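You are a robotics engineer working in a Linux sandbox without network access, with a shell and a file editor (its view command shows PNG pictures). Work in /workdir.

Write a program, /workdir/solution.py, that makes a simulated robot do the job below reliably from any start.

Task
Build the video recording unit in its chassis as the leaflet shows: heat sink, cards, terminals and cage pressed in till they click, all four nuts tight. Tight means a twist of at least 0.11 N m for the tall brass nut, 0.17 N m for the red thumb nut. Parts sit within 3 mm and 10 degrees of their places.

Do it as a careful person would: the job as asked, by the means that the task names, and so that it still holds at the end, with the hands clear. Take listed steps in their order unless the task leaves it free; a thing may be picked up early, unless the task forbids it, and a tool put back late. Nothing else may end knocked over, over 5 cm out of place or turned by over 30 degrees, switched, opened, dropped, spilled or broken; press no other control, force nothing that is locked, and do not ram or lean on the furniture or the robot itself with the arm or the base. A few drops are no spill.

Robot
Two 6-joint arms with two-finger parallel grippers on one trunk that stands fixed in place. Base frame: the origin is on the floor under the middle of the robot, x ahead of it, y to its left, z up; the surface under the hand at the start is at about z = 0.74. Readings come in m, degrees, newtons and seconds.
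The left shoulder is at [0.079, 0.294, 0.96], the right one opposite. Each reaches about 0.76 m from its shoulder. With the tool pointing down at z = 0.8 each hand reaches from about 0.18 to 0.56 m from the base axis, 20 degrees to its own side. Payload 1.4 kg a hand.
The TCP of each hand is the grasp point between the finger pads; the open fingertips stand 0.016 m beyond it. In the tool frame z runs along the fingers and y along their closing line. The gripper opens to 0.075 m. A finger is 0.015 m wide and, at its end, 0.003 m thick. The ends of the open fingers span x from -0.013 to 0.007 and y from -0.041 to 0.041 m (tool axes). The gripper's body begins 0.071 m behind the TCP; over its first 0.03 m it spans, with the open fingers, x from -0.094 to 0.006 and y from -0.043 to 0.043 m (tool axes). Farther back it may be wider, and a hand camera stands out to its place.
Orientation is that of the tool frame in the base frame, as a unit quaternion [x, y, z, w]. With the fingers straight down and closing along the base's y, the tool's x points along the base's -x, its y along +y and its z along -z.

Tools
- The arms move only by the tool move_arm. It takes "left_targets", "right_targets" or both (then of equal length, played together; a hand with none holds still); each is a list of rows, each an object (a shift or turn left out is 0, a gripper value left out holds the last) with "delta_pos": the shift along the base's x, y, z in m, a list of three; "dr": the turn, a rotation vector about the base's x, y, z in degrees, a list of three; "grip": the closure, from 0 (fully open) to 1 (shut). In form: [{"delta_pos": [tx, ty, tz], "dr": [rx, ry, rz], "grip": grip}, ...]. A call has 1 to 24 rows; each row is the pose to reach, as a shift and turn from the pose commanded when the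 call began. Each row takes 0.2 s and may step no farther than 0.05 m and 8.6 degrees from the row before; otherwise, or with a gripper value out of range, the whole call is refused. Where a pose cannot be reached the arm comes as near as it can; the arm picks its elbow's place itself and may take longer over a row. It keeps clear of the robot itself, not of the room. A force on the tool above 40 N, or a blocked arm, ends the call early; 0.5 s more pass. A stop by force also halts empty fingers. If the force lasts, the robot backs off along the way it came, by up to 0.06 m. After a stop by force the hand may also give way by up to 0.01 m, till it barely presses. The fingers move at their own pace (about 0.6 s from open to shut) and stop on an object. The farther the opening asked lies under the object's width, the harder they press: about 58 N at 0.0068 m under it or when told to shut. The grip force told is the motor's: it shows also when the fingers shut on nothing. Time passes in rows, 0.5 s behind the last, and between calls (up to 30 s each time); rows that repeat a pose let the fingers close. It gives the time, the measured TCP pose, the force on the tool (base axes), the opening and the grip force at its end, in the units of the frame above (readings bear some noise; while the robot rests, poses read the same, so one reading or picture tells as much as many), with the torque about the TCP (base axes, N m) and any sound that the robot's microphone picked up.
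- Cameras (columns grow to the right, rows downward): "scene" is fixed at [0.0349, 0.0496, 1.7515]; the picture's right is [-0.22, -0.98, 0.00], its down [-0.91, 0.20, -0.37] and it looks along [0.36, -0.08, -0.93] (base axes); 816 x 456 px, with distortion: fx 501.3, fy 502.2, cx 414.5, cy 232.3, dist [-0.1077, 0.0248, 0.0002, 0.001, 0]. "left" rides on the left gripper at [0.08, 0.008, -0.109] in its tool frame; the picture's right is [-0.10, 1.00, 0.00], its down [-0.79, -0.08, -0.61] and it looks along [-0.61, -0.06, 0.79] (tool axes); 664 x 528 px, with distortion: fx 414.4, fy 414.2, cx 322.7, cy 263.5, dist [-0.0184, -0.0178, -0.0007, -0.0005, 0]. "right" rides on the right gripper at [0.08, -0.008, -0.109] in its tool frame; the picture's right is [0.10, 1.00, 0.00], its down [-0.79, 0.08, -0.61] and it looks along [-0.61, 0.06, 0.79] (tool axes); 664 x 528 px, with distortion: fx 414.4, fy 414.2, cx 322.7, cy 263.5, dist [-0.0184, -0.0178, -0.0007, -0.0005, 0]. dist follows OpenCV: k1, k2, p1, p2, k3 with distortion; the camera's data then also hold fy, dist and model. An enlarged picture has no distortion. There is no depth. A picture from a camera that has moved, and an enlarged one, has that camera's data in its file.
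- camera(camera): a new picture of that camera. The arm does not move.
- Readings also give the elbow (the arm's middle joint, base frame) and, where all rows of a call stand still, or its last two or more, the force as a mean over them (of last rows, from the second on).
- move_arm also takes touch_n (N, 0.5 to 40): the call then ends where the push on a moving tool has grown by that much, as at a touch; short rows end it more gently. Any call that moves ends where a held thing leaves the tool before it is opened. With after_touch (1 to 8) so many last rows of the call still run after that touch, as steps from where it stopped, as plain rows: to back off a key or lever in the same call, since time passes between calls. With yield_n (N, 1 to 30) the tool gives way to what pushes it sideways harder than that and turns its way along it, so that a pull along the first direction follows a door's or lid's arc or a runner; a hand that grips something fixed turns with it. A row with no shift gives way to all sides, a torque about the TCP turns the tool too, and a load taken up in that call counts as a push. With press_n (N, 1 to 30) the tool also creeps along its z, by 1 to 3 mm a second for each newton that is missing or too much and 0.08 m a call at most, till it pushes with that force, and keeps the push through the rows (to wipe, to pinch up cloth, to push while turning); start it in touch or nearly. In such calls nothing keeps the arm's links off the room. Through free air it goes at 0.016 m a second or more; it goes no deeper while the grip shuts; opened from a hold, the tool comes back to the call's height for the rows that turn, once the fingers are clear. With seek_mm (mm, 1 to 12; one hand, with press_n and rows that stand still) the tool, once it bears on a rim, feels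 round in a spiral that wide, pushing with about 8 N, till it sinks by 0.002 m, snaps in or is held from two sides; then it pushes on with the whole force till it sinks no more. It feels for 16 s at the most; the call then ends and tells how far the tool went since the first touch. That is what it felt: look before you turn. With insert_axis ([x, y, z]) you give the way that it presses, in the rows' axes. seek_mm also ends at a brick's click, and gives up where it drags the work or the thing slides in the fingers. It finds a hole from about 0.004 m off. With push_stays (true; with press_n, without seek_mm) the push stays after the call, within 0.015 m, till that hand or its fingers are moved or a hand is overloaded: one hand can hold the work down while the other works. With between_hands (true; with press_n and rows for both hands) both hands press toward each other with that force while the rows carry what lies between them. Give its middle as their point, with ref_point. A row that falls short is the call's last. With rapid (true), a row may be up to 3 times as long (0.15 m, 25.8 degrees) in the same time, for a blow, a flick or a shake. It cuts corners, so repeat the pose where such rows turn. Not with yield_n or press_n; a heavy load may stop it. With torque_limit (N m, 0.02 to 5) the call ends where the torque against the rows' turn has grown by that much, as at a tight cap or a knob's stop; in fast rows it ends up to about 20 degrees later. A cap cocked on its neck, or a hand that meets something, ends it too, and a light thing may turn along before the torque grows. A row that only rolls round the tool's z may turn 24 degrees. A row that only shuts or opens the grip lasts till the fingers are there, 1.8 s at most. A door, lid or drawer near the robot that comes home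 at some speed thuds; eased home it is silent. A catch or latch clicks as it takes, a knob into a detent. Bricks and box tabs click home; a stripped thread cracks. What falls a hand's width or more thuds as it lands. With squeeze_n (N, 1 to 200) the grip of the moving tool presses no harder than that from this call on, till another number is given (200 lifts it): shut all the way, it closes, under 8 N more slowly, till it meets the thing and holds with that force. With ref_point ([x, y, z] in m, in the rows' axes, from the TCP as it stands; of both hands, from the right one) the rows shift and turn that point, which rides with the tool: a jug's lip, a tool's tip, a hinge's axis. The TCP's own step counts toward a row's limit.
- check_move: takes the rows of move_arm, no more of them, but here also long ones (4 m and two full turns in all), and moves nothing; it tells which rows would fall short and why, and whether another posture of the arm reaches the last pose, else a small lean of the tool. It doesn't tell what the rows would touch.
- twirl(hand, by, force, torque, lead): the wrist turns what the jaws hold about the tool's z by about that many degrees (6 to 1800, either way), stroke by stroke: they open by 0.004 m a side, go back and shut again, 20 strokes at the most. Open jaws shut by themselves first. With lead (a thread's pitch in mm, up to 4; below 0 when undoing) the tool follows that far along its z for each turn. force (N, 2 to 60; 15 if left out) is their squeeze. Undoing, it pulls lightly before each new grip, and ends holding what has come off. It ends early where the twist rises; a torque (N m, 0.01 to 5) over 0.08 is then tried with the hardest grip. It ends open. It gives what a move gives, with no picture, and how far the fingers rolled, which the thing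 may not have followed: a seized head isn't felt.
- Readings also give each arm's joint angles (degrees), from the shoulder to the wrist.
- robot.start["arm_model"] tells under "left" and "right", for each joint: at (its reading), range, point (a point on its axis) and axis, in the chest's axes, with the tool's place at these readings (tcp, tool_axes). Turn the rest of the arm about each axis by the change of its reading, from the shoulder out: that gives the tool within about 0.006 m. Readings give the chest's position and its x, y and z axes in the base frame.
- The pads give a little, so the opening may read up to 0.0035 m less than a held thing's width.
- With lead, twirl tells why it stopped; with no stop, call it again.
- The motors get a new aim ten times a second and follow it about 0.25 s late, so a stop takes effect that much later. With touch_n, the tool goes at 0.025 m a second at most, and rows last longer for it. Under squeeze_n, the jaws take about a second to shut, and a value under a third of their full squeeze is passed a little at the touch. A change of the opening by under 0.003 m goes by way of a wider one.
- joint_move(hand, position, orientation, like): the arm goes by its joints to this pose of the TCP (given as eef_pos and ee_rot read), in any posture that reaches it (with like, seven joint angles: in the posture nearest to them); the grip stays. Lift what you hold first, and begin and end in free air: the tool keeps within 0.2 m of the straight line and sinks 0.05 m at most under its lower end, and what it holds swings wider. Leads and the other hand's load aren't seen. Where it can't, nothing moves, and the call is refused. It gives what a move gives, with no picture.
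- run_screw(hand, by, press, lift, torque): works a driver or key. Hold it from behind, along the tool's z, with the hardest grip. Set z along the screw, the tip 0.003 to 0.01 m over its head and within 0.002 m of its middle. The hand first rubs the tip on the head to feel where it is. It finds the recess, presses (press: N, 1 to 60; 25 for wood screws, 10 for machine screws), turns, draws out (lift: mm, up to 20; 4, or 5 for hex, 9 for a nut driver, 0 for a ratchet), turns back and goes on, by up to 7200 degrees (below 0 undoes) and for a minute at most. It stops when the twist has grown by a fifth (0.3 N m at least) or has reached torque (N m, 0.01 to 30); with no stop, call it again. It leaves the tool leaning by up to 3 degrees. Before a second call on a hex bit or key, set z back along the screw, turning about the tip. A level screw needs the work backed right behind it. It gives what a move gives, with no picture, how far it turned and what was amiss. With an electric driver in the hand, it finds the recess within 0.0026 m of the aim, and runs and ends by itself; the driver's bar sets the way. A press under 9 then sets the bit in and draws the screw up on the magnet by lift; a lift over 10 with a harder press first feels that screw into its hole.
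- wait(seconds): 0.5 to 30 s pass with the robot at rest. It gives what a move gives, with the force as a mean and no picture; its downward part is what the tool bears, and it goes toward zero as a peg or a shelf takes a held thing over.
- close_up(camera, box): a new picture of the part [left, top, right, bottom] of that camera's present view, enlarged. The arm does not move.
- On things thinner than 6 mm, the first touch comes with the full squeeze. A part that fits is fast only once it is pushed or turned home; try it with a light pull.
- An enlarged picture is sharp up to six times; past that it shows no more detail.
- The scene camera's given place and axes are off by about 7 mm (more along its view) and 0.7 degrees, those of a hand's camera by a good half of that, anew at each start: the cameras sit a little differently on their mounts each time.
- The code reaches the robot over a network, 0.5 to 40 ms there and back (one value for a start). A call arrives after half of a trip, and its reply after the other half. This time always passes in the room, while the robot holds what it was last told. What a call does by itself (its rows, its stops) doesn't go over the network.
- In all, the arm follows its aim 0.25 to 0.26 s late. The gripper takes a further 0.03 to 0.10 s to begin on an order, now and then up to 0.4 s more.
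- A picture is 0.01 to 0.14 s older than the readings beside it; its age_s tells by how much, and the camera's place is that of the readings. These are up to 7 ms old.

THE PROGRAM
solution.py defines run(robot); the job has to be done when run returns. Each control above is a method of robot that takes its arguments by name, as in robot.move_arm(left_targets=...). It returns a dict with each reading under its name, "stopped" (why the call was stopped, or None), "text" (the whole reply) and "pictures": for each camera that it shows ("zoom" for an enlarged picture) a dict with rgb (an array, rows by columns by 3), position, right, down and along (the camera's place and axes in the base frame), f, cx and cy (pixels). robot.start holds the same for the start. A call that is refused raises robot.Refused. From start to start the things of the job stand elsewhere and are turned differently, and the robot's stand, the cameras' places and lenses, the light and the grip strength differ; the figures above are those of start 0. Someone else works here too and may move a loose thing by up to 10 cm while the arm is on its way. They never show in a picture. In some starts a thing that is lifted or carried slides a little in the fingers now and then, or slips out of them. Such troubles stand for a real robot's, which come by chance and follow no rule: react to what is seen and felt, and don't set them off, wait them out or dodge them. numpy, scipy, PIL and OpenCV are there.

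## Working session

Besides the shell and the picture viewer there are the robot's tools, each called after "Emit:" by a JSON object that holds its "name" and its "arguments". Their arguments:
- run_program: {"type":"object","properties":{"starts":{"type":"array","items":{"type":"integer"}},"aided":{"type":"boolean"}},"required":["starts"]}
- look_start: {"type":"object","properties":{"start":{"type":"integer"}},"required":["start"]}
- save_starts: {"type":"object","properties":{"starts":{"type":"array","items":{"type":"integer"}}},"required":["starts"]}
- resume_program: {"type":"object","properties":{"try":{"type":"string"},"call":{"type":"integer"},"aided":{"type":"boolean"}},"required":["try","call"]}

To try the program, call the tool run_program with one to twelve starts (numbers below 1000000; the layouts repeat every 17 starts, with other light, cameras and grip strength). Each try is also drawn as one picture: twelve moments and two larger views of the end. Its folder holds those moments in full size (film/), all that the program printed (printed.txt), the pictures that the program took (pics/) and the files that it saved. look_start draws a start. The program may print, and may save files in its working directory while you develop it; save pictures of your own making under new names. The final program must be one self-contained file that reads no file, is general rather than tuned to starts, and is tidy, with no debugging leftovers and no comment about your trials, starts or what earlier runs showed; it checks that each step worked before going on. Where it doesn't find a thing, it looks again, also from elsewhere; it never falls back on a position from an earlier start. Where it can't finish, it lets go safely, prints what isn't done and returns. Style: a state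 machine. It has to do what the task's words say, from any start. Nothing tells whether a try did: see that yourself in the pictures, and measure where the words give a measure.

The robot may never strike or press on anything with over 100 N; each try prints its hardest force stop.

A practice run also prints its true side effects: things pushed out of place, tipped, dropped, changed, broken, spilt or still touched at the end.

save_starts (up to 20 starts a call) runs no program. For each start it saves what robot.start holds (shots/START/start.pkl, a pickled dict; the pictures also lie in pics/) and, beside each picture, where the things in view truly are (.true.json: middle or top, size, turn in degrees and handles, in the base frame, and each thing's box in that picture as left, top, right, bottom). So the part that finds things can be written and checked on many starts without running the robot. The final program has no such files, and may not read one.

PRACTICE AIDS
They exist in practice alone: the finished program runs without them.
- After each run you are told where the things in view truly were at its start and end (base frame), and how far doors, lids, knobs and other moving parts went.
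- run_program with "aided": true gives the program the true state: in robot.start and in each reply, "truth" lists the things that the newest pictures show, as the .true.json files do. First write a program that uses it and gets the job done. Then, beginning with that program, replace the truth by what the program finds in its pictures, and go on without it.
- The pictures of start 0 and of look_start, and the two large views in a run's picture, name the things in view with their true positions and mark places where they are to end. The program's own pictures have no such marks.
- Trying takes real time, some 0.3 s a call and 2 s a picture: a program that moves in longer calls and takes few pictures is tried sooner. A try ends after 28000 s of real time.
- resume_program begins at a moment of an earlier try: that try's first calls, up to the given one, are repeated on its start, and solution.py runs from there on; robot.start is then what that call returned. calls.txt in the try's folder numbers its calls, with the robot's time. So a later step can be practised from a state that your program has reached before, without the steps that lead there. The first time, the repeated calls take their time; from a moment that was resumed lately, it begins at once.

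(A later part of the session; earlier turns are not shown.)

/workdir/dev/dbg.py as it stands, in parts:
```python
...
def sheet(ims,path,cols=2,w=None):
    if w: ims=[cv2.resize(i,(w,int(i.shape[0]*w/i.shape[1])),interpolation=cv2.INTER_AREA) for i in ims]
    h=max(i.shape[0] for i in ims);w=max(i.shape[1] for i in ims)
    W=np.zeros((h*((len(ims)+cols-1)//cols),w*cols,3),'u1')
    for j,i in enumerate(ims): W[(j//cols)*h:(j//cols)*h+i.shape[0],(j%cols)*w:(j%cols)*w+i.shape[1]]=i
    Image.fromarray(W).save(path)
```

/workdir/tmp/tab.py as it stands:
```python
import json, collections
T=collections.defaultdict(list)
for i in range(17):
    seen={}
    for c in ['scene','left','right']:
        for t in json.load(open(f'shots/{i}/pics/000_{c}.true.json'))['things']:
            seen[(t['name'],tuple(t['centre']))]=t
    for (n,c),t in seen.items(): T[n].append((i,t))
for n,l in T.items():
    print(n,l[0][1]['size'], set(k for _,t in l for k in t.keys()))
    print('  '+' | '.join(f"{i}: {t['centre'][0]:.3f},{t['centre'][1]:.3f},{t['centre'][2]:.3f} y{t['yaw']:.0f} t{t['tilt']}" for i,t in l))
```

```bash
cd /workdir; cat src/c_vision.py; cat dev/dbg.py; cat dev/k0.py
```

```text
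# ------------------------------------------------------------------------------------------------------ vision

EDGE_CONTRAST = 0.02
DIRECTIONS = 8


class View:
    """A pinhole picture. T is the pose of its camera in whatever frame the caller works in."""

    def __init__(self, picture, T=None):
        self.rgb = picture["rgb"]
        self.f, self.centre = picture["f"], np.array([picture["cx"], picture["cy"]])
        if "dist" in picture:
            given, wanted = (np.array([[self.f, 0, self.centre[0]], [0, fy, self.centre[1]], [0, 0, 1]])
                             for fy in (picture["fy"], self.f))
            maps = cv2.initUndistortRectifyMap(given, np.asarray(picture["dist"]), None, wanted,
                                               self.rgb.shape[1::-1], cv2.CV_32FC1)
            self.rgb = cv2.remap(self.rgb, *maps, cv2.INTER_CUBIC, borderMode=cv2.BORDER_REPLICATE)
        self.size = np.array(self.rgb.shape[1::-1])
        self.told = pose(1000 * np.asarray(picture["position"]), Rotation.from_matrix(
            np.array([picture["right"], picture["down"], picture["along"]]).T).as_matrix())
        self.T = self.told if T is None else T
        self._tensors, self._planes = {}, {}

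    def pixels(self, points):
        q = apply(inv(self.T), points)
        return self.centre + self.f * q[..., :2] / np.maximum(q[..., 2:], 1.0)

    def inside(self, pixels, margin=3):
        return ((pixels > margin) & (pixels < self.size - 1 - margin)).all(-1)

    def rays(self, pixels):
        d = (np.asarray(pixels, float) - self.centre) / self.f
        return np.concatenate([d, np.ones_like(d[..., :1])], -1) @ self.T[:3, :3].T

    def on_level(self, pixels, z):
        d = self.rays(pixels)
        return self.T[:3, 3] + d * (z - self.T[2, 3]) / np.minimum(d[..., 2:], -0.05)

    def tensor(self, level):
        """The colour structure tensor of the picture, halved so many times."""
        if level not in self._tensors:
            image = np.log(self.rgb.astype(np.float32) + 25)
            for _ in range(level):
                image = cv2.pyrDown(image)
            image = cv2.GaussianBlur(image, (0, 0), 0.8 if level == 0 else 0.4)
            gx, gy = (cv2.Scharr(image, cv2.CV_32F, *d, scale=1 / 32) for d in ((1, 0), (0, 1)))
            self._tensors[level] = np.dstack([(a * b).mean(2) for a, b in ((gx, gx), (gx, gy), (gy, gy))])
        return self._tensors[level]

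    def edge_planes(self, level):
        """For each of some directions, how much more a pixel is an edge with that normal than its surroundings."""
        if level not in self._planes:
            J, planes = self.tensor(level), []
            for a in np.arange(DIRECTIONS) * np.pi / DIRECTIONS:
                across = J @ np.float32([np.cos(a) ** 2, np.sin(2 * a), np.sin(a) ** 2])
                strength = across / (across + (2 * EDGE_CONTRAST) ** 2) * (across / (J[..., 0] + J[..., 2] + 1e-9)) ** 3
                planes.append(strength - 0.5 * cv2.blur(strength, (9, 9)))
            self._planes[level] = np.array(planes)
        return self._planes[level]

    def crossings(self, pixels, normals, reach):
        """Edges met along each normal within reach pixels: their offsets and their strengths (0 to 1)."""
        level = int(np.clip(np.log2(max(reach, 1) / 6), 0, 3))
        scale = 2 ** level
        steps = np.arange(-np.ceil(reach / scale) - 1, np.ceil(reach / scale) + 1.1, 0.7)
        grid = (pixels[:, None] / scale + steps[:, None] * normals[:, None]).astype(np.float32)
        J = cv2.remap(self.tensor(level), grid[..., 0], grid[..., 1], cv2.INTER_CUBIC)
        nx, ny = normals[:, :1], normals[:, 1:]
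        across = np.maximum(J[..., 0] * nx * nx + 2 * J[..., 1] * nx * ny + J[..., 2] * ny * ny, 1e-10)
        share = np.clip(across / (np.abs(J[..., 0] + J[..., 2]) + 1e-9), 0, 1)
        g = np.log(across)
        before, here, after = g[:, :-2], g[:, 1:-1], g[:, 2:]
        strength = (across / (across + EDGE_CONTRAST ** 2) * share ** 4)[:, 1:-1]
        strength = np.where((here > before) & (here >= after), strength, 0)
        offset = steps[1:-1] + 0.35 * np.clip((after - before) / np.maximum(2 * here - before - after, 1e-6), -1, 1)
        best = np.argsort(-strength, axis=1)[:, :5]
        return scale * np.take_along_axis(offset, best, 1), np.take_along_axis(strength, best, 1)


def seen_edges(model, T, view, covers=(), most=600):
    """The model's edge points and tangents (model frame) that show in a view. covers: (model, pose) in front."""
    eye = apply(inv(T), view.T[:3, 3])
    p, t = model.outline(eye)
    sight = (p - eye) / np.linalg.norm(p - eye, axis=1, keepdims=True)
    keep = view.inside(view.pixels(apply(T, p))) & (np.abs((sight * t).sum(1)) < 0.97)
    keep &= apply(inv(view.T) @ T, p)[:, 2] > 20
    p, t = p[keep], t[keep]
    if len(p) > 3 * most:
        pick = np.random.default_rng(0).permutation(len(p))[:3 * most]
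        p, t = p[pick], t[pick]
    for other, where in [(model, T), *covers]:
        if len(p):
            local = inv(where) @ T
            keep = ~other.hides(apply(local, eye), apply(local, p), -0.12 if other is model else other.halo)
            p, t = p[keep], t[keep]
    return p, t


def image_normals(view, points, tangents):
    here = view.pixels(points)
    d = view.pixels(points + 0.1 * tangents) - here
    return here, d[:, ::-1] * (1, -1) / (np.linalg.norm(d, axis=1, keepdims=True) + 1e-12)


def pixel_rates(view, points, normals, about):
    """How far each point moves along its image normal for a shift (mm) and a turn (degrees) about a point."""
    q = apply(inv(view.T), points)
    g = view.f / q[:, 2:] * np.c_[normals, -(normals * q[:, :2]).sum(1) / q[:, 2]] @ view.T[:3, :3].T
    return np.c_[g, np.radians(np.cross(points - about, g))]


def nearest_crossing(offsets, strengths, now, sigma):
    """Soft choice among the edges met: the way still to go, and how much it counts."""
    w = strengths * np.exp(-0.5 * ((offsets - now[:, None]) / sigma) ** 2)
    total = w.sum(1)
    return (w * offsets).sum(1) / (total + 1e-9) - now, total / (total + 0.3)


def trust(shift, turn):
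    """Information matrix of a pose known to so many mm and degrees (numbers or triples)."""
    return np.diag(1 / np.r_[np.broadcast_to(shift, 3), np.broadcast_to(turn, 3)].astype(float) ** 2)


class Fit:
    """A pose, the share of the model's edges found there, their number and the pose's information matrix."""

    def __init__(self, T, score=0.0, count=0, info=None):
        self.T, self.score, self.count, self.info = T, score, count, info


def fit(model, views, T, prior, blurs=(2.0, 1.0, 0.5, 0.25), covers=(), about=None, anchor=None, most=600):
    """Pulls a model onto the edges in the views, from far (blurs, in mm) to near.

    prior is the information on the pose anchor (T if none), for shifts of and turns about the point about.
    """
    anchor = T if anchor is None else anchor
    local = model.middle if about is None else apply(inv(T), about)
    result = Fit(T, info=prior)
    for blur in blurs:
        groups = []
        for view in views:
            p, t = seen_edges(model, T, view, covers, most)
            if len(p) > 3:
                world = apply(T, p)
                pixels, normals = image_normals(view, world, t @ T[:3, :3].T)
                sigma = max(blur * view.f / np.median(apply(inv(view.T), world)[:, 2]), 0.7)
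                groups.append((view, p, pixels, normals, sigma, view.crossings(pixels, normals, 3 * sigma)))
        if not groups:
            return Fit(T, info=prior)
        for _ in range(5):
            centre = apply(T, local)
            off = np.r_[centre - apply(anchor, local), spin_of(T[:3, :3] @ anchor[:3, :3].T)]
            H, b, found = prior.copy(), -prior @ off, []
            for view, p, pixels, normals, sigma, (offsets, strengths) in groups:
                world = apply(T, p)
                now = ((view.pixels(world) - pixels) * normals).sum(1)
                way, weight = nearest_crossing(offsets, strengths, now, sigma)
                J = pixel_rates(view, world, normals, centre)
                w = weight / (1.5 * sigma) ** 2 * min(1.0, 150 / len(p))
                H += J.T @ (J * w[:, None])
                b += J.T @ (w * way)
                found.append((strengths * np.exp(-0.5 * ((offsets - now[:, None]) / (1.3 * sigma)) ** 2)).max(1))
            step = 1.3 * np.linalg.solve(H, b)
            T = shifted(turned(T, step[3:], centre), step[:3])
        found = np.concatenate(found)
        result = Fit(T, float(found.mean()), len(found), H)
    return result


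def slide(model, view, poses, reach, cell, covers=(), most=250):
    """Slides each pose across the picture by up to reach mm, in steps of about cell mm: [(score, pose)], best first."""
    depth = apply(inv(view.T) @ poses[0], model.middle)[2]
    level = int(np.clip(np.round(np.log2(cell * view.f / depth)), 0, 4))
    scale = 2 ** level
    r = int(np.ceil(reach * view.f / depth / scale))
    planes = np.pad(view.edge_planes(level), ((0, 0), (r + 1, r + 1), (r + 1, r + 1)))
    windows = np.lib.stride_tricks.sliding_window_view(planes, (2 * r + 1, 2 * r + 1), (1, 2))
    results = []
    for T in poses:
        p, t = seen_edges(model, T, view, covers, most)
        if len(p) < 12:
            continue
        pixels, normals = image_normals(view, apply(T, p), t @ T[:3, :3].T)
        direction = np.round(np.arctan2(normals[:, 1], normals[:, 0]) / np.pi * DIRECTIONS).astype(int) % DIRECTIONS
        u, v = np.round(pixels / scale).astype(int).T + 1
        weight = np.bincount(direction)[direction] ** -0.4
        scores = np.tensordot((weight / weight.sum()).astype(np.float32), windows[direction, v, u], 1)
        dv, du = np.unravel_index(scores.argmax(), scores.shape)
        way = view.T[:3, :3] @ [du - r, dv - r, 0] * scale * np.median(apply(inv(view.T) @ T, p)[:, 2]) / view.f
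        results.append((float(scores.max()), shifted(T, way)))
    return sorted(results, key=lambda item: -item[0])
import numpy as np, cv2, pickle, glob, sys, types
from PIL import Image
np.set_printoptions(precision=2,suppress=True,linewidth=170)
def load(names=None):
    m=types.ModuleType('S'); sys.modules['S']=m
    for f in sorted(glob.glob('/workdir/src/*.py')):
        if names is None or f.split('/')[-1][0] in names: exec(compile(open(f).read(),f,'exec'),m.__dict__)
    return m
def draw(S,view,items,covers=(),gamma=0.7,scale=1):
    im=np.clip((view.rgb/255)**gamma*270,0,255).astype('u1')
    if scale!=1: im=cv2.resize(im,None,fx=scale,fy=scale,interpolation=cv2.INTER_CUBIC)
    cols=[(255,0,255),(0,255,255),(255,255,0),(255,0,0),(0,0,255),(255,128,0)]
    for k,(m,T) in enumerate(items):
        p,t=S.seen_edges(m,T,view,[c for c in covers if c[0] is not m],5000)
        if not len(p): continue
        for u in (view.pixels(S.apply(T,p))+.5)*scale-.5:
            cv2.circle(im,(int(u[0]*16),int(u[1]*16)),10,cols[k%6],-1,cv2.LINE_AA,4)
    return im
def sheet(ims,path,cols=2,w=None):
    if w: ims=[cv2.resize(i,(w,int(i.shape[0]*w/i.shape[1])),interpolation=cv2.INTER_AREA) for i in ims]
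    h=max(i.shape[0] for i in ims);w=max(i.shape[1] for i in ims)
    W=np.zeros((h*((len(ims)+cols-1)//cols),w*cols,3),'u1')
    for j,i in enumerate(ims): W[(j//cols)*h:(j//cols)*h+i.shape[0],(j%cols)*w:(j%cols)*w+i.shape[1]]=i
    Image.fromarray(W).save(path)
import numpy as np, time, pickle
from scipy.spatial.transform import Rotation as Rot
DOWN=np.array([[-1.,0,0],[0,1,0],[0,0,-1]])
def rot(ax,deg): return Rot.from_euler(ax,deg,degrees=True).as_matrix()
def ik(side,p,R):
    b=np.array([0.06,0.3 if side=='left' else -0.3,0.96])
    W=p-0.044*R[:,0]-0.1663*R[:,2]-b
    q1=np.arctan2(W[1],W[0]); r=np.array([np.cos(q1),np.sin(q1),0]); t=np.array([-r[1],r[0],0])
    a=R[:,2]; q6=np.arcsin(a@t); d=a-(a@t)*t; d/=np.linalg.norm(d)
    J=W-0.074*d; u=J@r-0.02; v=J[2]; L=np.hypot(u,v)
    l1,l2=0.264,0.25224
    c=(L*L-l1*l1-l2*l2)/(2*l1*l2)
    e=np.arccos(np.clip(c,-1,1))
    q2=np.arctan2(u,v)-np.arctan2(l2*np.sin(e),l1+l2*np.cos(e))
    q4=np.degrees(e)+13.76
    pitch=np.degrees(np.arctan2(d@r,-d[2]))
    q5=90-pitch-np.degrees(q2)-(q4-90)
    x0=np.cross(t,d)
    y0=np.cross(a,x0)
    q7=np.degrees(np.arctan2(R[:,0]@y0,R[:,0]@x0))
    return np.array([np.degrees(q1),np.degrees(q2),q4,q5,np.degrees(q6),q7]),l1+l2-L
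def ok(side,p,R,m=0.004):
    q,s=ik(side,p,R)
    return s>m and -86<q[1]<116 and q[2]<173 and abs(q[3])<86 and abs(q[4])<86 and abs(q[5])<116
class Arm:
    def __init__(s,robot,side):
        s.r=robot; s.side=side
        s.p=np.array(robot.start[side+'_eef_pos']); s.R=Rot.from_quat(robot.start[side+'_ee_rot']).as_matrix()
    def go(s,p,R,grip=None,**kw):
        p=np.array(p,float); d=p-s.p; rv=Rot.from_matrix(R@s.R.T).as_rotvec(degrees=True)
        n=int(max(1,np.ceil(np.linalg.norm(d)/0.04),np.ceil(np.linalg.norm(rv)/8)))
        rows=[{'delta_pos':list(d*i/n),'dr':list(rv*i/n)} for i in range(1,n+1)]
        if grip is not None:
            for x in rows: x['grip']=grip
        r=s.r.move_arm(**{s.side+'_targets':rows},**kw)
        s.p=p; s.R=R; s.last=r
        return r
def project(c,P):
    d=np.atleast_2d(P)-c['position']
    x=d@c['right']/(d@c['along']); y=d@c['down']/(d@c['along'])
    return np.stack([c['cx']+c['f']*x,c['cy']+c['f']*y],1)
def look_pose(side,target,dist,yaw,tilt,ang=20):
    R=rot('z',yaw)@rot('y',-tilt)@DOWN
    cam=np.array([0.08,0.008 if side=='left' else -0.008,-0.109])
    v=np.array([-np.sin(np.radians(ang)),0,np.cos(np.radians(ang))])
    return np.array(target)-R@(cam+dist*v),R
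```

```bash
cd /workdir; ls start0 start0/pics pics shots/0 shots/0/pics runs/00*/ | head -120; python tmp/tab.py | head -150
```

```text
pics:

runs/002_start0/:
calls.txt
film
film.png
pics
printed.txt
solution.py

runs/003_start0/:
calls.txt
film
film.png
pics
printed.txt
solution.py

runs/004_start0/:
calls.txt
film
film.png
log.pkl
pics
printed.txt
solution.py

runs/004_start3/:
calls.txt
film
film.png
log.pkl
pics
printed.txt
solution.py

runs/005_start8/:
calls.txt
film
film.png
log.pkl
pics
printed.txt
solution.py

runs/005_start9/:
calls.txt
film
film.png
pics
printed.txt
solution.py

runs/006_start3/:
calls.txt
film
film.png
log.pkl
pics
printed.txt
solution.py

runs/006_start8/:
calls.txt
film
film.png
log.pkl
pics
printed.txt
solution.py

shots/0:
pics
start.pkl

shots/0/pics:
000_left.json
000_left.png
000_left.true.json
000_right.json
000_right.png
000_right.true.json
000_scene.json
000_scene.png
000_scene.true.json

start0:
pics

start0/pics:
000_left.json
000_left.png
000_right.json
000_right.png
000_scene.json
000_scene.png
main board [0.108, 0.094, 0.015] {'box', 'centre', 'tilt', 'foot_top_z', 'name', 'size', 'yaw'}
  0: 0.379,0.344,0.747 y-88 t0 | 1: 0.642,0.267,0.765 y-90 t0 | 2: 0.636,0.110,0.765 y-22 t0 | 3: 0.492,0.317,0.765 y-90 t0 | 4: 0.563,0.079,0.765 y-180 t9 | 5: 0.566,0.188,0.765 y-13 t0 | 6: 0.542,0.217,0.765 y-90 t0 | 7: 0.642,0.267,0.765 y-90 t0 | 8: 0.592,0.167,0.765 y-90 t0 | 9: 0.577,0.227,0.765 y-70 t0 | 10: 0.542,0.267,0.765 y-90 t0 | 11: 0.525,0.268,0.764 y-146 t5 | 12: 0.534,0.183,0.765 y-76 t7 | 13: 0.238,0.235,0.760 y57 t4 | 14: 0.592,0.167,0.765 y-90 t0 | 15: 0.579,0.114,0.765 y167 t0 | 16: 0.592,0.167,0.765 y-90 t0
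coin cell [0.003, 0.02, 0.02] {'box', 'centre', 'tilt', 'foot_top_z', 'name', 'size', 'yaw'}
  0: 0.389,0.065,0.760 y-90 t3 | 1: 0.439,0.115,0.760 y-90 t3 | 2: 0.439,-0.035,0.760 y-90 t3 | 3: 0.289,0.165,0.760 y-90 t3 | 4: 0.389,-0.035,0.760 y-90 t3 | 5: 0.389,0.015,0.760 y-90 t3 | 6: 0.339,0.065,0.760 y-90 t3 | 7: 0.439,0.115,0.760 y-90 t3 | 8: 0.389,0.015,0.760 y-90 t3 | 9: 0.389,0.065,0.760 y-90 t3 | 10: 0.339,0.115,0.760 y-90 t3 | 11: 0.339,0.165,0.760 y-90 t3 | 12: 0.340,0.065,0.760 y-90 t3 | 13: 0.289,0.115,0.760 y-90 t3 | 14: 0.389,0.015,0.760 y-90 t3 | 15: 0.390,-0.035,0.760 y-90 t3 | 16: 0.389,0.015,0.760 y-90 t3
cooling fan [0.04, 0.01, 0.04] {'box', 'centre', 'tilt', 'foot_top_z', 'name', 'size', 'yaw'}
  0: 0.278,-0.129,0.745 y84 t90 | 1: 0.377,0.276,0.770 y167 t0 | 2: 0.334,-0.329,0.765 y158 t17 | 3: 0.246,0.309,0.770 y-88 t0 | 4: 0.455,0.144,0.770 y-2 t0 | 5: 0.354,0.247,0.760 y24 t0 | 6: 0.268,0.188,0.770 y-16 t0 | 7: 0.475,0.012,0.770 y-170 t0 | 8: 0.397,0.274,0.760 y54 t0 | 9: 0.291,0.235,0.766 y1 t23 | 10: 0.413,0.254,0.770 y-170 t0 | 11: 0.233,-0.156,0.765 y160 t16 | 12: 0.325,0.309,0.745 y31 t90 | 13: 0.180,-0.072,0.760 y109 t0 | 14: 0.325,0.145,0.770 y-97 t0 | 15: 0.465,-0.059,0.770 y-128 t0 | 16: 0.427,-0.339,0.770 y96 t0
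dust filter [0.04, 0.003, 0.056] {'box', 'centre', 'tilt', 'foot_top_z', 'name', 'size', 'yaw'}
  0: 0.365,0.005,0.778 y-90 t0 | 1: 0.415,0.055,0.778 y-90 t0 | 2: 0.415,-0.095,0.778 y-90 t0 | 3: 0.265,0.105,0.778 y-90 t0 | 4: 0.365,-0.095,0.778 y-90 t0 | 5: 0.365,-0.045,0.778 y-90 t0 | 6: 0.315,0.005,0.778 y-90 t0 | 7: 0.415,0.055,0.778 y-90 t0 | 8: 0.365,-0.045,0.778 y-90 t0 | 9: 0.365,0.005,0.778 y-90 t0 | 10: 0.315,0.055,0.778 y-90 t0 | 11: 0.315,0.105,0.778 y-90 t0 | 12: 0.315,0.005,0.778 y-90 t0 | 13: 0.265,0.055,0.778 y-90 t0 | 14: 0.365,-0.045,0.778 y-90 t0 | 15: 0.365,-0.095,0.778 y-90 t0 | 16: 0.365,-0.045,0.778 y-90 t0
video disk [0.015, 0.1, 0.07] {'box', 'centre', 'tilt', 'foot_top_z', 'name', 'size', 'yaw'}
  0: 0.400,-0.170,0.785 y-90 t0 | 0: 0.400,-0.235,0.785 y-90 t0 | 1: 0.450,-0.120,0.785 y-90 t0 | 1: 0.450,-0.185,0.785 y-90 t0 | 2: 0.450,-0.270,0.785 y-90 t0 | 2: 0.450,-0.335,0.785 y-90 t0 | 3: 0.300,-0.070,0.785 y-90 t0 | 3: 0.300,-0.135,0.785 y-90 t0 | 4: 0.400,-0.270,0.785 y-90 t0 | 4: 0.400,-0.335,0.785 y-90 t0 | 5: 0.400,-0.220,0.785 y-90 t0 | 5: 0.400,-0.285,0.785 y-90 t0 | 6: 0.350,-0.170,0.785 y-90 t0 | 6: 0.350,-0.235,0.785 y-90 t0 | 7: 0.450,-0.120,0.785 y-90 t0 | 7: 0.450,-0.185,0.785 y-90 t0 | 8: 0.400,-0.220,0.785 y-90 t0 | 8: 0.400,-0.285,0.785 y-90 t0 | 9: 0.400,-0.170,0.785 y-90 t0 | 9: 0.400,-0.235,0.785 y-90 t0 | 10: 0.350,-0.120,0.785 y-90 t0 | 10: 0.350,-0.185,0.785 y-90 t0 | 11: 0.350,-0.070,0.785 y-90 t0 | 11: 0.350,-0.135,0.785 y-90 t0 | 12: 0.350,-0.170,0.785 y-90 t0 | 12: 0.350,-0.235,0.785 y-90 t0 | 13: 0.300,-0.120,0.785 y-90 t0 | 13: 0.300,-0.185,0.785 y-90 t0 | 14: 0.400,-0.220,0.785 y-90 t0 | 14: 0.400,-0.285,0.785 y-90 t0 | 15: 0.400,-0.270,0.785 y-90 t0 | 15: 0.400,-0.335,0.785 y-90 t0 | 16: 0.400,-0.220,0.785 y-90 t0 |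 16: 0.400,-0.285,0.785 y-90 t0
recorder lid [0.197, 0.137, 0.083] {'box', 'centre', 'tilt', 'foot_top_z', 'name', 'size', 'yaw'}
  0: 0.548,-0.239,0.791 y81 t0 | 1: 0.610,-0.181,0.791 y89 t0 | 2: 0.618,-0.338,0.791 y-90 t0 | 3: 0.468,-0.138,0.791 y-90 t0 | 4: 0.568,-0.338,0.791 y-90 t0 | 5: 0.568,-0.288,0.791 y-90 t0 | 6: 0.518,-0.238,0.791 y-90 t0 | 7: 0.618,-0.188,0.791 y-90 t0 | 8: 0.568,-0.288,0.791 y-90 t0 | 9: 0.568,-0.238,0.791 y-90 t0 | 10: 0.518,-0.188,0.791 y-90 t0 | 11: 0.518,-0.138,0.791 y-90 t0 | 12: 0.518,-0.238,0.791 y-90 t0 | 13: 0.468,-0.188,0.791 y-90 t0 | 14: 0.568,-0.288,0.791 y-90 t0 | 15: 0.568,-0.338,0.791 y-90 t0 | 16: 0.568,-0.288,0.791 y-90 t0
tall brass nut [0.016, 0.016, 0.022] {'box', 'centre', 'tilt', 'foot_top_z', 'name', 'size', 'yaw'}
  0: 0.654,0.196,0.761 y33 t0 | 0: 0.369,-0.037,0.761 y-177 t0 | 1: 0.518,0.045,0.761 y176 t0 | 1: 0.669,0.182,0.761 y-133 t0 | 2: 0.740,0.107,0.751 y-59 t0 | 2: 0.478,-0.086,0.761 y90 t0 | 3: 0.240,0.199,0.761 y-166 t0 | 3: 0.244,0.419,0.751 y-77 t180 | 4: 0.309,-0.111,0.761 y106 t0 | 4: 0.366,-0.234,0.761 y95 t0 | 5: 0.479,0.241,0.751 y0 t0 | 5: 0.312,0.082,0.761 y-37 t0 | 6: 0.299,0.073,0.761 y-145 t0 | 6: 0.376,0.042,0.761 y-106 t0 | 7: 0.528,0.274,0.761 y63 t0 | 7: 0.414,0.344,0.751 y59 t0 | 8: 0.374,0.092,0.761 y-154 t0 | 8: 0.447,0.132,0.761 y-70 t0 | 9: 0.369,0.182,0.761 y-24 t0 | 9: 0.344,0.239,0.761 y151 t0 | 10: 0.340,0.354,0.751 y-68 t0 | 10: 0.265,0.267,0.761 y151 t0 | 11: 0.410,0.414,0.751 y-120 t0 | 11: 0.427,-0.050,0.761 y-2 t0 | 12: 0.258,0.043,0.761 y94 t0 | 12: 0.391,0.178,0.761 y-155 t0 | 13: 0.401,0.253,0.761 y90 t0 | 13: 0.367,0.385,0.751 y-138 t0 | 14: 0.495,0.210,0.761 y141 t0 | 14: 0.319,-0.041,0.761 y-10 t0 | 15: 0.493,0.004,0.761 y-84 t0 | 15: 0.441,0.090,0.761 y30 t0 | 16: 0.426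,0.112,0.761 y-86 t0 | 16: 0.345,0.004,0.761 y69 t0
heat sink [0.032, 0.032, 0.019] {'box', 'centre', 'tilt', 'foot_top_z', 'name', 'size', 'yaw'}
  0: 0.606,0.131,0.759 y-176 t0 | 1: 0.604,0.168,0.759 y-80 t0 | 2: 0.510,0.189,0.757 y-45 t21 | 3: 0.238,0.253,0.759 y35 t0 | 4: 0.443,0.247,0.749 y45 t0 | 5: 0.298,0.036,0.757 y128 t23 | 6: 0.352,0.289,0.756 y83 t27 | 7: 0.384,0.213,0.759 y-167 t0 | 8: 0.465,0.275,0.749 y62 t0 | 9: 0.313,0.135,0.759 y147 t0 | 10: 0.287,0.197,0.759 y58 t0 | 11: 0.302,0.218,0.759 y-175 t0 | 12: 0.414,0.245,0.759 y-113 t0 | 13: 0.218,0.365,0.749 y-48 t0 | 14: 0.430,0.286,0.749 y171 t0 | 15: 0.348,0.053,0.759 y107 t0 | 16: 0.434,0.261,0.749 y140 t0
memory card [0.054, 0.004, 0.028] {'box', 'centre', 'tilt', 'foot_top_z', 'name', 'size', 'yaw'}
  0: 0.485,0.155,0.764 y-90 t0 | 1: 0.535,0.205,0.764 y-90 t0 | 2: 0.535,0.055,0.764 y-90 t0 | 3: 0.385,0.255,0.764 y-90 t0 | 4: 0.485,0.055,0.764 y-90 t0 | 5: 0.485,0.105,0.764 y-90 t0 | 6: 0.435,0.155,0.764 y-90 t0 | 7: 0.535,0.205,0.764 y-90 t0 | 8: 0.485,0.105,0.764 y-90 t0 | 9: 0.485,0.155,0.764 y-90 t0 | 10: 0.435,0.205,0.764 y-90 t0 | 11: 0.435,0.255,0.764 y-90 t0 | 12: 0.435,0.155,0.764 y-90 t0 | 13: 0.385,0.205,0.764 y-90 t0 | 14: 0.485,0.105,0.764 y-90 t0 | 15: 0.485,0.055,0.764 y-90 t0 | 16: 0.485,0.105,0.764 y-90 t0
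power card [0.01, 0.042, 0.032] {'box', 'centre', 'tilt', 'foot_top_z', 'name', 'size', 'yaw'}
  0: 0.284,0.157,0.756 y30 t1 | 1: 0.361,0.189,0.755 y-23 t90 | 2: 0.414,0.198,0.747 y-109 t90 | 3: 0.310,0.394,0.750 y-112 t75 | 4: 0.291,-0.065,0.756 y-18 t1 | 5: 0.441,0.223,0.755 y76 t90 | 6: 0.245,-0.049,0.748 y5 t90 | 7: 0.346,0.135,0.756 y-170 t0 | 8: 0.312,0.134,0.755 y-59 t90 | 9: 0.426,0.346,0.756 y119 t1 | 10: 0.391,0.110,0.755 y40 t90 | 11: 0.408,0.290,0.755 y177 t90 | 12: 0.359,-0.014,0.766 y-23 t9 | 13: 0.190,0.056,0.748 y0 t89 | 14: 0.434,0.121,0.755 y-85 t90 | 15: 0.423,0.173,0.755 y-95 t90 | 16: 0.316,-0.062,0.755 y30 t90
alarm terminal [0.024, 0.01, 0.019] {'box', 'centre', 'tilt', 'foot_top_z', 'name', 'size', 'yaw'}
  0: 0.355,0.181,0.759 y29 t0 | 0: 0.272,-0.076,0.749 y-96 t0 | 1: 0.486,0.325,0.759 y62 t0 | 1: 0.338,0.331,0.752 y-158 t90 | 2: 0.337,0.017,0.749 y120 t0 | 2: 0.442,-0.078,0.759 y163 t0 | 3: 0.321,0.331,0.759 y95 t0 | 3: 0.329,0.195,0.759 y149 t0 | 4: 0.345,0.199,0.749 y-7 t0 | 4: 0.324,0.021,0.759 y45 t0 | 5: 0.434,0.295,0.749 y-174 t0 | 5: 0.410,-0.055,0.760 y-75 t4 | 6: 0.463,0.214,0.759 y105 t0 | 6: 0.235,0.165,0.745 y-95 t90 | 7: 0.335,0.313,0.745 y-87 t90 | 7: 0.534,0.351,0.745 y22 t90 | 8: 0.520,0.083,0.759 y162 t0 | 8: 0.369,0.132,0.759 y168 t0 | 9: 0.270,0.083,0.749 y-90 t0 | 9: 0.313,0.039,0.759 y-17 t0 | 10: 0.429,0.358,0.745 y-178 t90 | 10: 0.303,0.106,0.759 y155 t0 | 11: 0.434,0.403,0.745 y0 t90 | 11: 0.242,0.164,0.745 y177 t90 | 12: 0.291,0.321,0.749 y-90 t180 | 12: 0.269,-0.094,0.759 y-160 t0 | 13: 0.324,0.351,0.745 y-12 t90 | 13: 0.297,0.034,0.759 y117 t0 | 14: 0.344,0.225,0.759 y-149 t0 | 14: 0.434,0.080,0.759 y-176 t0 | 15: 0.292,0.014,0.749 y52 t0 | 15: 0.288,0.084,0.749 y-21 t0 | 16: 0.370,0.077,0.759 y40 t0 | 16: 0.289,-0.133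,0.745 y61 t90
disk cage [0.054, 0.108, 0.04] {'box', 'centre', 'tilt', 'foot_top_z', 'name', 'size', 'yaw'}
  0: 0.400,-0.085,0.770 y-90 t0 | 1: 0.357,-0.001,0.770 y-178 t0 | 2: 0.346,-0.120,0.768 y11 t15 | 3: 0.300,0.015,0.770 y-90 t0 | 4: 0.400,-0.185,0.770 y-90 t0 | 5: 0.400,-0.135,0.770 y-90 t0 | 6: 0.350,-0.085,0.770 y-90 t0 | 7: 0.383,-0.015,0.770 y-92 t0 | 8: 0.312,-0.075,0.770 y5 t0 | 9: 0.351,-0.088,0.770 y16 t0 | 10: 0.306,-0.022,0.770 y81 t0 | 11: 0.350,0.015,0.770 y-90 t0 | 12: 0.350,-0.085,0.770 y-90 t0 | 13: 0.300,-0.035,0.770 y-90 t0 | 14: 0.361,-0.141,0.770 y67 t0 | 15: 0.400,-0.185,0.770 y-90 t0 | 16: 0.401,-0.114,0.770 y-86 t0
red thumb nut [0.024, 0.024, 0.014] {'box', 'centre', 'tilt', 'foot_top_z', 'name', 'size', 'yaw'}
  0: 0.314,-0.327,0.757 y113 t0 | 1: 0.328,-0.108,0.747 y143 t0 | 2: 0.408,-0.222,0.757 y-37 t0 | 3: 0.206,-0.008,0.757 y-171 t0 | 4: 0.325,-0.394,0.757 y66 t0 | 5: 0.420,-0.323,0.757 y-15 t0 | 6: 0.322,-0.363,0.754 y146 t130 | 7: 0.336,-0.151,0.747 y-171 t0 | 8: 0.391,-0.339,0.757 y19 t0 | 9: 0.424,-0.272,0.757 y83 t0 | 10: 0.272,-0.215,0.757 y-12 t0 | 11: 0.352,-0.168,0.757 y-90 t0 | 12: 0.247,-0.176,0.749 y45 t23 | 13: 0.187,-0.164,0.747 y-80 t0 | 14: 0.292,-0.387,0.749 y-16 t39 | 15: 0.348,-0.426,0.757 y129 t0 | 16: 0.293,-0.307,0.752 y-87 t90
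```

View /workdir/start0/pics/000_scene.png

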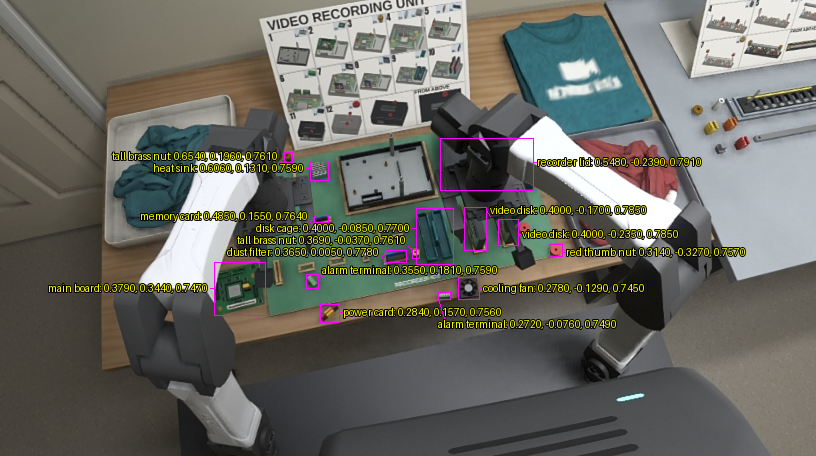

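```bash
cd /workdir; ls runs/002_start0/pics runs/003_start0/pics | grep png; cat runs/002_start0/solution.py runs/003_start0/solution.py; cat tmp/m_ch.py; cat dev/measure.py; cat tmp/m_parts.py
```

```text
000_left.png
000_right.png
000_scene.png
001_zoom.png
002_zoom.png
004_left.png
005_scene.png
000_left.png
000_right.png
000_scene.png
003_left.png
004_zoom.png
005_zoom.png
006_zoom.png
009_scene.png
010_zoom.png
011_zoom.png
012_zoom.png
013_zoom.png
014_zoom.png
015_zoom.png
016_zoom.png
017_zoom.png
018_zoom.png
019_zoom.png
import numpy as np, pickle
from PIL import Image
def run(robot):
    print(robot.start.keys())
    print(robot.start.get('truth'))
    r=robot.close_up(camera='scene', box=[250,0,480,150])
    print(r['text'])
    print({k:v for k,v in r['pictures']['zoom'].items() if k!='rgb'}, r['pictures']['zoom']['rgb'].shape)
    r=robot.close_up(camera='scene', box=[320,130,460,220])
    print(r['text'])
    r=robot.move_arm(left_targets=[{'delta_pos':[0.002*i,-0.015*i,0.0],'dr':[0,-2*i,0]} for i in range(1,11)], right_targets=[{'delta_pos':[0,-0.015*i,0.0]} for i in range(1,11)])
    print(r['text'], r['pictures'].keys())
    r=robot.camera(camera='left')
    print(r['text'])
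    print(r.keys())
    r=robot.camera(camera='scene')
    print(dir(robot))
import numpy as np, pickle, os, time
from scipy.spatial.transform import Rotation as Rot
from PIL import Image
DOWN=Rot.from_quat([0,1,0,0])
class Arm:
    def __init__(s,robot,side):
        s.r=robot; s.side=side
        s.p=np.array(robot.start[side+'_eef_pos']); s.R=Rot.from_quat(robot.start[side+'_ee_rot'])
    def go(s,p,R,**kw):
        p=np.array(p); d=p-s.p; rv=(R*s.R.inv()).as_rotvec(degrees=True)
        n=int(max(1,np.ceil(np.linalg.norm(d)/0.04),np.ceil(np.linalg.norm(rv)/8)))
        rows=[{'delta_pos':list(d*i/n),'dr':list(rv*i/n)} for i in range(1,n+1)]
        t=time.time()
        r=s.r.move_arm(**{s.side+'_targets':rows},**kw)
        s.p=p; s.R=R
        print(s.side,'go',n,p,r[s.side+'_eef_pos'],r[s.side+'_ee_rot'],r['stopped'],r['t'],time.time()-t)
        return r
def run(robot):
    print(os.getcwd(), os.listdir('.'), os.cpu_count())
    L=Arm(robot,'left'); R=Arm(robot,'right')
    R.go([0.3,-0.35,1.0],DOWN)
    L.go([0.42,0.03,0.98],Rot.from_euler('y',-25,degrees=True)*DOWN)
    t=time.time()
    r=robot.camera(camera='left'); print(time.time()-t)
    for b in ([0,0,332,264],[332,0,664,264],[166,100,498,364]):
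        t=time.time()
        r=robot.close_up(camera='left',box=b); print(time.time()-t, r['text'])
    L.go([0.3,0.35,1.0],DOWN)
    robot.camera(camera='scene')
    for y in (0,45,90):
        for x in (260,330,400):
            robot.close_up(camera='scene',box=[x,y,x+100,y+60])
    robot.close_up(camera='scene',box=[330,135,445,220])
import sys; sys.path.insert(0,'dev')
from measure import *
c=span
A=[l for l in pickle.load(open('runs/006_start3/log.pkl','rb')) if l['name']=='ch']
B=[l for l in pickle.load(open('runs/004_start3/log.pkl','rb')) if l['name']=='chassis']
def fingers(w):
    s=[]
    for g in (-1,1):
        s.append(Solid([(x,g*(w/2+y),z) for x,z,t in ((6,16,2),(-6,16,2),(6,-12,6),(-32,-12,6),(6,-49,24),(-94,-47,24),(6,-85,24),(-94,-85,24)) for y in (0,t)],'k'))
    return Model(s+[box((-94,6),(-43,43),(-85,-62),'k')],halo=4)
F=fingers(75)
P=dict(W=130,L=190,H=20,w=2.5,f=2.5,nW=145,nL=205,nH=5,nw=6,s1x=30,s1y=-5,s2x=-24,s2y=75,sr=2,sH=18.5,br=4,bH=6,px=53,py=-25,pr=4,pH=79,tr=2.5,tH=91,
 ax=50,ay=80,bx=49,by=41,cx=6.5,cy=35.5,dx=-30,dy=-9,ex=-30,ey=29,kr=3.5,
 gy=-61,gw=55,gl=109,gt=3,gH=11,g1=60,g2=40,fx=-47.5,fy=40,fl=41,fw=11,fH=14.5,fwall=2.8,fch=1.3,qx=-57.5,qw=4,qH=14.5)
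def make(P):
    f=P['f']
    s=[box(c(0,P['W']),c(0,P['L']),(0,f),'s')]+socket((0,0),(P['W']-2*P['w'],P['L']-2*P['w']),(0,P['H']),P['w'],0.001,'k')
    s+=socket((0,0),(P['nW']-2*P['nw'],P['nL']-2*P['nw']),(0,P['nH']),P['nw'],0.001,'w')
    for k in '12':
        s+=[barrel(np.array([P['s'+k+'x'],P['s'+k+'y'],f]),P['br'],P['bH']-f,'b'),barrel(np.array([P['s'+k+'x'],P['s'+k+'y'],P['bH']]),P['sr'],P['sH']-P['bH'],'b')]
    for g in (-1,1):
        s+=[barrel(np.array([g*P['px'],P['py'],f]),P['pr'],P['pH']-f,'p'),barrel(np.array([g*P['px'],P['py'],P['pH']]),P['tr'],P['tH']-P['pH'],'p')]
        s+=[box(c(0,P['g1']),c(P['gy']+g*(P['gw']+P['gt'])/2,P['gt']),(f,P['gH']),'k'),box(c(g*(P['gl']+P['gt'])/2,P['gt']),c(P['gy'],P['g2']),(f,P['gH']),'k')]
    for k in 'abcde': s.append(barrel(np.array([P[k+'x'],P[k+'y'],f]),P['kr'],P['bH']-f,'k'))
    s+=socket((P['fx'],P['fy']),(P['fw'],P['fl']),(f,P['fH']),P['fwall'],P['fch'],'k')
    s+=socket((P['qx'],P['fy']),(P['qw'],P['fl']),(f,P['qH']),P['fwall'],P['fch'],'k')
    return Model(s,[],2)
if __name__=='__main__':
    m=make(P);G=[];Ts=[];C=[]
    for l in A+B:
        vs=[View(p) for p in [l['full']]+(l['zooms'] if 'zooms' in l else [l['zoom']])]
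        r=l['read'];cov=[(F,pose(1000*np.array(r['left_eef_pos']),Rotation.from_quat(r['left_ee_rot']).as_matrix()))]
        T0=pose((460,90,750));e=vs[0].T
        hs=[turned(T0,e[:3,2]*a,e[:3,3]) for a in (-4,-2,0,2,4)]
        f=max([fit(m,vs[:1],T,trust(10,4),blurs=(4,2.5,1.5,1,.6),covers=cov) for s,T in slide(m,vs[0],hs,35,3,cov)[:3]],key=lambda f:f.score)
        print('%.2f'%f.score,f.T[:3,3],spin_of(f.T))
        G.append(vs[1:]);Ts.append(f.T);C.append(cov)
    P,Ts=param_fit(make,P,G,Ts,blurs=(1.0,.7,.5,.35,.25),covers=C,fixed=['L'])
    pickle.dump((P,Ts),open('tmp/ch.pkl','wb'))
    m=make(P)
    sheet([draw(S,G[k][j],[(m,Ts[k])],C[k],gamma=.55) for k,j in ((0,0),(1,0),(2,2),(0,2))],'tmp/a.png')
"""parametric fit of model dimensions to pictures"""
from dbg import *
S=load('ac')
globals().update({k:v for k,v in S.__dict__.items() if not k.startswith('_')})
def param_fit(make,P,groups,Ts,blurs=(1.0,0.6,0.35,0.25,0.2),covers=None,fixed=(),sig=1.5):
    """make(P)->Model; groups: list of lists of views sharing one pose Ts[k]"""
    names=[n for n in P if n not in fixed]; P=dict(P); P0=dict(P); Ts=list(Ts)
    def lines(m): return [l for s in m.solids for l in s.lines]+[np.array(l) for l in m.marks]
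    def segs(m): return np.vstack([np.stack([l[:-1],l[1:]],1) for l in lines(m)])
    for blur in blurs:
        m=make(P); A=segs(m); D=[]
        for n in names: D.append((segs(make({**P,n:P[n]+.01}))-A)/.01)
        D=np.array(D)
        data=[]
        for k,vs in enumerate(groups):
            for v in vs:
                p,t=seen_edges(m,Ts[k],v,covers[k] if covers else (),5000)
                if len(p)<4: continue
                d=A[:,1]-A[:,0]; s=np.clip(((p[:,None]-A[:,0])*d).sum(2)/(d*d).sum(1),0,1)
                dist=np.linalg.norm(A[:,0]+s[...,None]*d-p[:,None],axis=2); j=dist.argmin(1); s=s[np.arange(len(p)),j]
                dp=D[:,j,0]*(1-s)[:,None]+D[:,j,1]*s[:,None]
                w=apply(Ts[k],p); px,nr=image_normals(v,w,t@Ts[k][:3,:3].T)
                sg=max(blur*v.f/np.median(apply(inv(v.T),w)[:,2]),.7)
                data.append((k,v,p,dp,px,nr,sg,v.crossings(px,nr,3*sg)))
        x=np.zeros(len(names)); N=len(names)+6*len(groups)
        for it in range(8):
            H=np.eye(N)*1e-3;b=np.zeros(N)
            H[:len(names),:len(names)]+=np.eye(len(names))/sig**2; b[:len(names)]-=(np.array([P[n]-P0[n] for n in names])+x)/sig**2
            for k,v,p,dp,px,nr,sg,(o,st) in data:
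                w=apply(Ts[k],p+np.tensordot(x,dp,1)); now=((v.pixels(w)-px)*nr).sum(1)
                way,wt=nearest_crossing(o,st,now,sg); Jp=pixel_rates(v,w,nr,Ts[k][:3,3])
                J=np.zeros((len(p),N)); J[:,len(names)+6*k:len(names)+6*k+6]=Jp; J[:,:len(names)]=np.einsum('pni,ni->np',dp@Ts[k][:3,:3].T,Jp[:,:3])
                wt=wt/sg**2*.3; H+=J.T@(J*wt[:,None]); b+=J.T@(wt*way)
            st=np.linalg.solve(H,b)*1.3; x+=st[:len(names)]
            for k in range(len(groups)):
                q=st[len(names)+6*k:][:6]; Ts[k]=shifted(turned(Ts[k],q[3:],Ts[k][:3,3]),q[:3])
        for n,d in zip(names,x): P[n]+=d
    sd=np.sqrt(np.diag(np.linalg.inv(H)))
    print(', '.join(f'{n}={P[n]:.2f}'+('?' if e>.25 else '') for n,e in zip(names,sd)))
    return P,Ts
import sys; sys.path.insert(0,'dev')
from measure import *
A=pickle.load(open('runs/004_start0/log.pkl','rb'));B=pickle.load(open('runs/004_start3/log.pkl','rb'))
def c(n,l): return span(n,l)
def go(log,name,make,P,T0,fixed=(),blurs=(.6,.4,.25,.2),reach=22,cell=.8):
    L=[View(l['zoom']) for l in log if l['name']==name]
    m=make(P);Ts=[]
    for v in L:
        hs=[turned(T0,(a,b,cc),T0[:3,3]) for a in (-3,0,3) for b in (-3,0,3) for cc in (-4,0,4)]
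        r=[fit(m,[v],T,trust(5,3),blurs=(1,.6,.4)) for s,T in slide(m,v,hs,reach,cell)[:4]]
        r=max(r,key=lambda f:f.score);Ts.append(r.T);print('%.2f'%r.score,end=' ')
    P,Ts=param_fit(make,P,[[v] for v in L],Ts,blurs=blurs,fixed=fixed)
    m=make(P)
    return [draw(S,v,[(m,T)]) for v,T in zip(L,Ts)]
def power(P):
    s=[box(c(0,P['L']),c(0,P['t']),(0,P['H']),'r'),box(c(0,P['bl']),c(0,P['bt']),(P['b0'],P['b1']),'y')]
    s+=[box(c(x*P['cx'],P['cl']),c(0,P['ct']),(P['c0'],P['c1']),'k') for x in (-1,1)]
    return Model(s,[],.7)
def term(P):
    s=[box(c(0,P['w']),c(0,P['L']),(P['f'],P['H']),'g'),box(c(0,P['fw']),c(0,P['fl']),(0,P['f']),'g')]
    m=[ring((P['sx'],k*P['p'],P['H']+.1),P['r'],2,16) for k in range(-2,3)]+[patch(-P['w']/2-.05,c(k*P['p'],P['hw']),(P['h0'],P['h1'])) for k in range(-2,3)]
    return Model(s,m,.5)
def sink(P):
    s=[box(c(0,32),c(0,32),(0,P['b']),'s')]+[box(c(0,32),c((k-3.5)*P['p'],P['t']),(P['b'],P['H']),'s') for k in range(8)]
    return Model(s,[],1)
def fan(P):
    s=[box(c(0,P['t']),c(0,40),(0,40),'k')]
    return Model(s,[ring((-P['t']/2,0,20),P['r'],0),ring((-P['t']/2-P['hz'],0,20),P['hr'],0)],1)
def brass(P):
    return Model([barrel(np.zeros(3),P['r'],P['h'],'b'),barrel(np.array([0,0,P['h']]),P['R'],P['H']-P['h'],'b')],[ring((0,0,P['H']),P['hole'])],.5)
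def red(P):
    return Model([barrel(np.zeros(3),P['R'],P['H'],'b')],[ring((0,0,P['H']),P['hole'])],.5)
def cage(P):
    s=[box(c(0,P['L']),c(0,P['W']),(0,P['b']),'t'),box(c(0,P['fl']),c(0,P['ft']),(P['b'],P['fh']),'t')]
    for y in (-1,1): s+=socket((0,y*P['y']),(P['ol'],P['ow']),(P['b'],P['h']),P['w'],P['ch'],'t')
    return Model(s,[],1.5)
def mem(P):
    s=[box(c(0,P['t']),c(0,54),(0,P['H']),'b')]+[box(c(0,P['ct']),c((k-1.5)*P['p'],P['cl']),(P['c0'],P['c1']),'k') for k in range(4)]
    return Model(s+socket((0,0),(P['ow'],P['ol']),(0,P['h']),P['w'],P['ch'],'w'),[],1)
def filt(P):
    s=[box(c(0,P['t']),c(0,40),(0,P['H']),'b')]
    return Model(s+socket((0,0),(P['ow'],P['ol']),(0,P['h']),P['w'],P['ch'],'w'),[patch(x*P['t']/2,c(0,P['ml']),(3,P['m1'])) for x in (-1,1)],1)
def coin(P):
    return Model([barrel(np.array([0,-P['t']/2,10]),10,P['t'],'s',1)]+socket((0,0),(P['ol'],P['ow']),(0,P['h']),P['w'],P['ch'],'w'),[],.7)
def disk(P):
    s=[box(c(0,100),c(0,15),(0,70),'b')]
    return Model(s+socket((0,0),(P['ol'],P['ow']),(0,P['h']),P['w'],P['ch'],'w'),[patch(c(0,P['ml']),y*7.5,(P['m0'],P['m1'])) for y in (-1,1)],1.5)
def lid(P):
    s=[box(c(0,P['W']),c(0,P['L']),(0,P['H']),'k'),box(c(0,P['rw']),c(P['ry'],P['rl']),(P['H'],P['H']+P['rb']),'s')]
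    s+=[box(c((k-2)*P['p'],P['t']),c(P['ry'],P['rl']),(P['H']+P['rb'],P['top']),'s') for k in range(5)]
    return Model(s,[ring((x*P['hx'],P['hy'],P['H']),P['hr']) for x in (-1,1)],2)
Rz=lambda a:spin(a*Z)
ims=[]
w=sys.argv[1:]
if 'power' in w: ims+=go(A,'power',power,dict(L=42,t=2,H=32,bl=16,bt=10,b0=9,b1=29,cx=15,cl=6,ct=4.5,c0=11,c1=28),pose((284,157,740),Rz(120)),fixed=['L'])
if 'term' in w: ims+=go(A,'term',term,dict(w=10,L=24,f=7,H=19,fw=6,fl=22,sx=0,p=4.4,r=1.5,hw=2.6,h0=9,h1=13),pose((355,181,750),Rz(-61)),fixed=['L'])
if 'sink' in w: ims+=go(A,'sink',sink,dict(b=4,p=4.35,t=1.5,H=19),pose((606,131,750),Rz(-86)))
if 'fan' in w: ims+=go(A,'fan',fan,dict(t=10,r=18,hr=7.5,hz=0.1),pose((278,-129,745),Rz(84)@spin(90*Y))@pose((0,0,-20)))
if 'brass' in w: ims+=go(A,'brass',brass,dict(r=5.5,h=12,R=8,H=22,hole=2.2),pose((369,-37,750)),fixed=['R'])
if 'red' in w: ims+=go(A,'red',red,dict(R=12,H=14,hole=2.8),pose((314,-327,750)),fixed=['R'])
if 'cage' in w: ims+=go(B,'cage',cage,dict(L=108,W=54,b=2,fl=50,ft=4,fh=40,y=16,ol=101,ow=16,h=22,w=2.8,ch=1.5),pose((300,15,750)),fixed=['L'],blurs=(1.2,.8,.6,.4,.3),reach=30,cell=1.5)
if 'mem' in w: ims+=go(B,'mem',mem,dict(t=2,H=28,ct=4,p=12.5,cl=10,c0=11,c1=24,ow=3,ol=55,h=10,w=4,ch=1.2),pose((385,255,750)),reach=30)
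if 'filter' in w: ims+=go(B,'filter',filt,dict(t=3,H=56,ow=4,ol=41,h=16,w=4,ch=1.2,ml=34,m1=42),pose((265,105,750)),reach=30,blurs=(1.2,.8,.5,.3))
if 'coin' in w: ims+=go(B,'coin',coin,dict(t=3.2,ow=4.2,ol=21,h=10,w=4,ch=1.2),pose((289.5,165,750)),reach=30)
if 'disk' in w: ims+=go(B,'disk',disk,dict(ow=16,ol=101,h=10,w=4,ch=1.2,ml=80,m0=12,m1=64),pose((300,-70,750)),reach=30,cell=1.5,blurs=(1.5,1,.6,.4))
if 'lid' in w: ims+=go(B,'lid',lid,dict(W=137,L=197,H=70,rw=22,ry=0,rl=80,rb=3,p=5,t=2,top=83,hx=53,hy=-25,hr=3.3),pose((468,-138,750)),fixed=['L'],reach=30,cell=2,blurs=(2,1.4,1,.6,.4))
sheet([x for i,x in enumerate(ims) if i%4 in (1,3)],'tmp/a.png',4,w=400)
```

```bash
cd /workdir; python -c "
import sys; sys.path.insert(0,'dev')
from dbg import *
ims=[np.array(Image.open(f'runs/003_start0/pics/{n}_zoom.png').convert('RGB')) for n in ('004','005')]
sheet(ims,'tmp/a.png',2)
ims=[np.array(Image.open(f'runs/003_start0/pics/{n}_zoom.png').convert('RGB')) for n in ('006','019')]
sheet(ims,'tmp/b.png',2)
"
```

```text
(no output)
```

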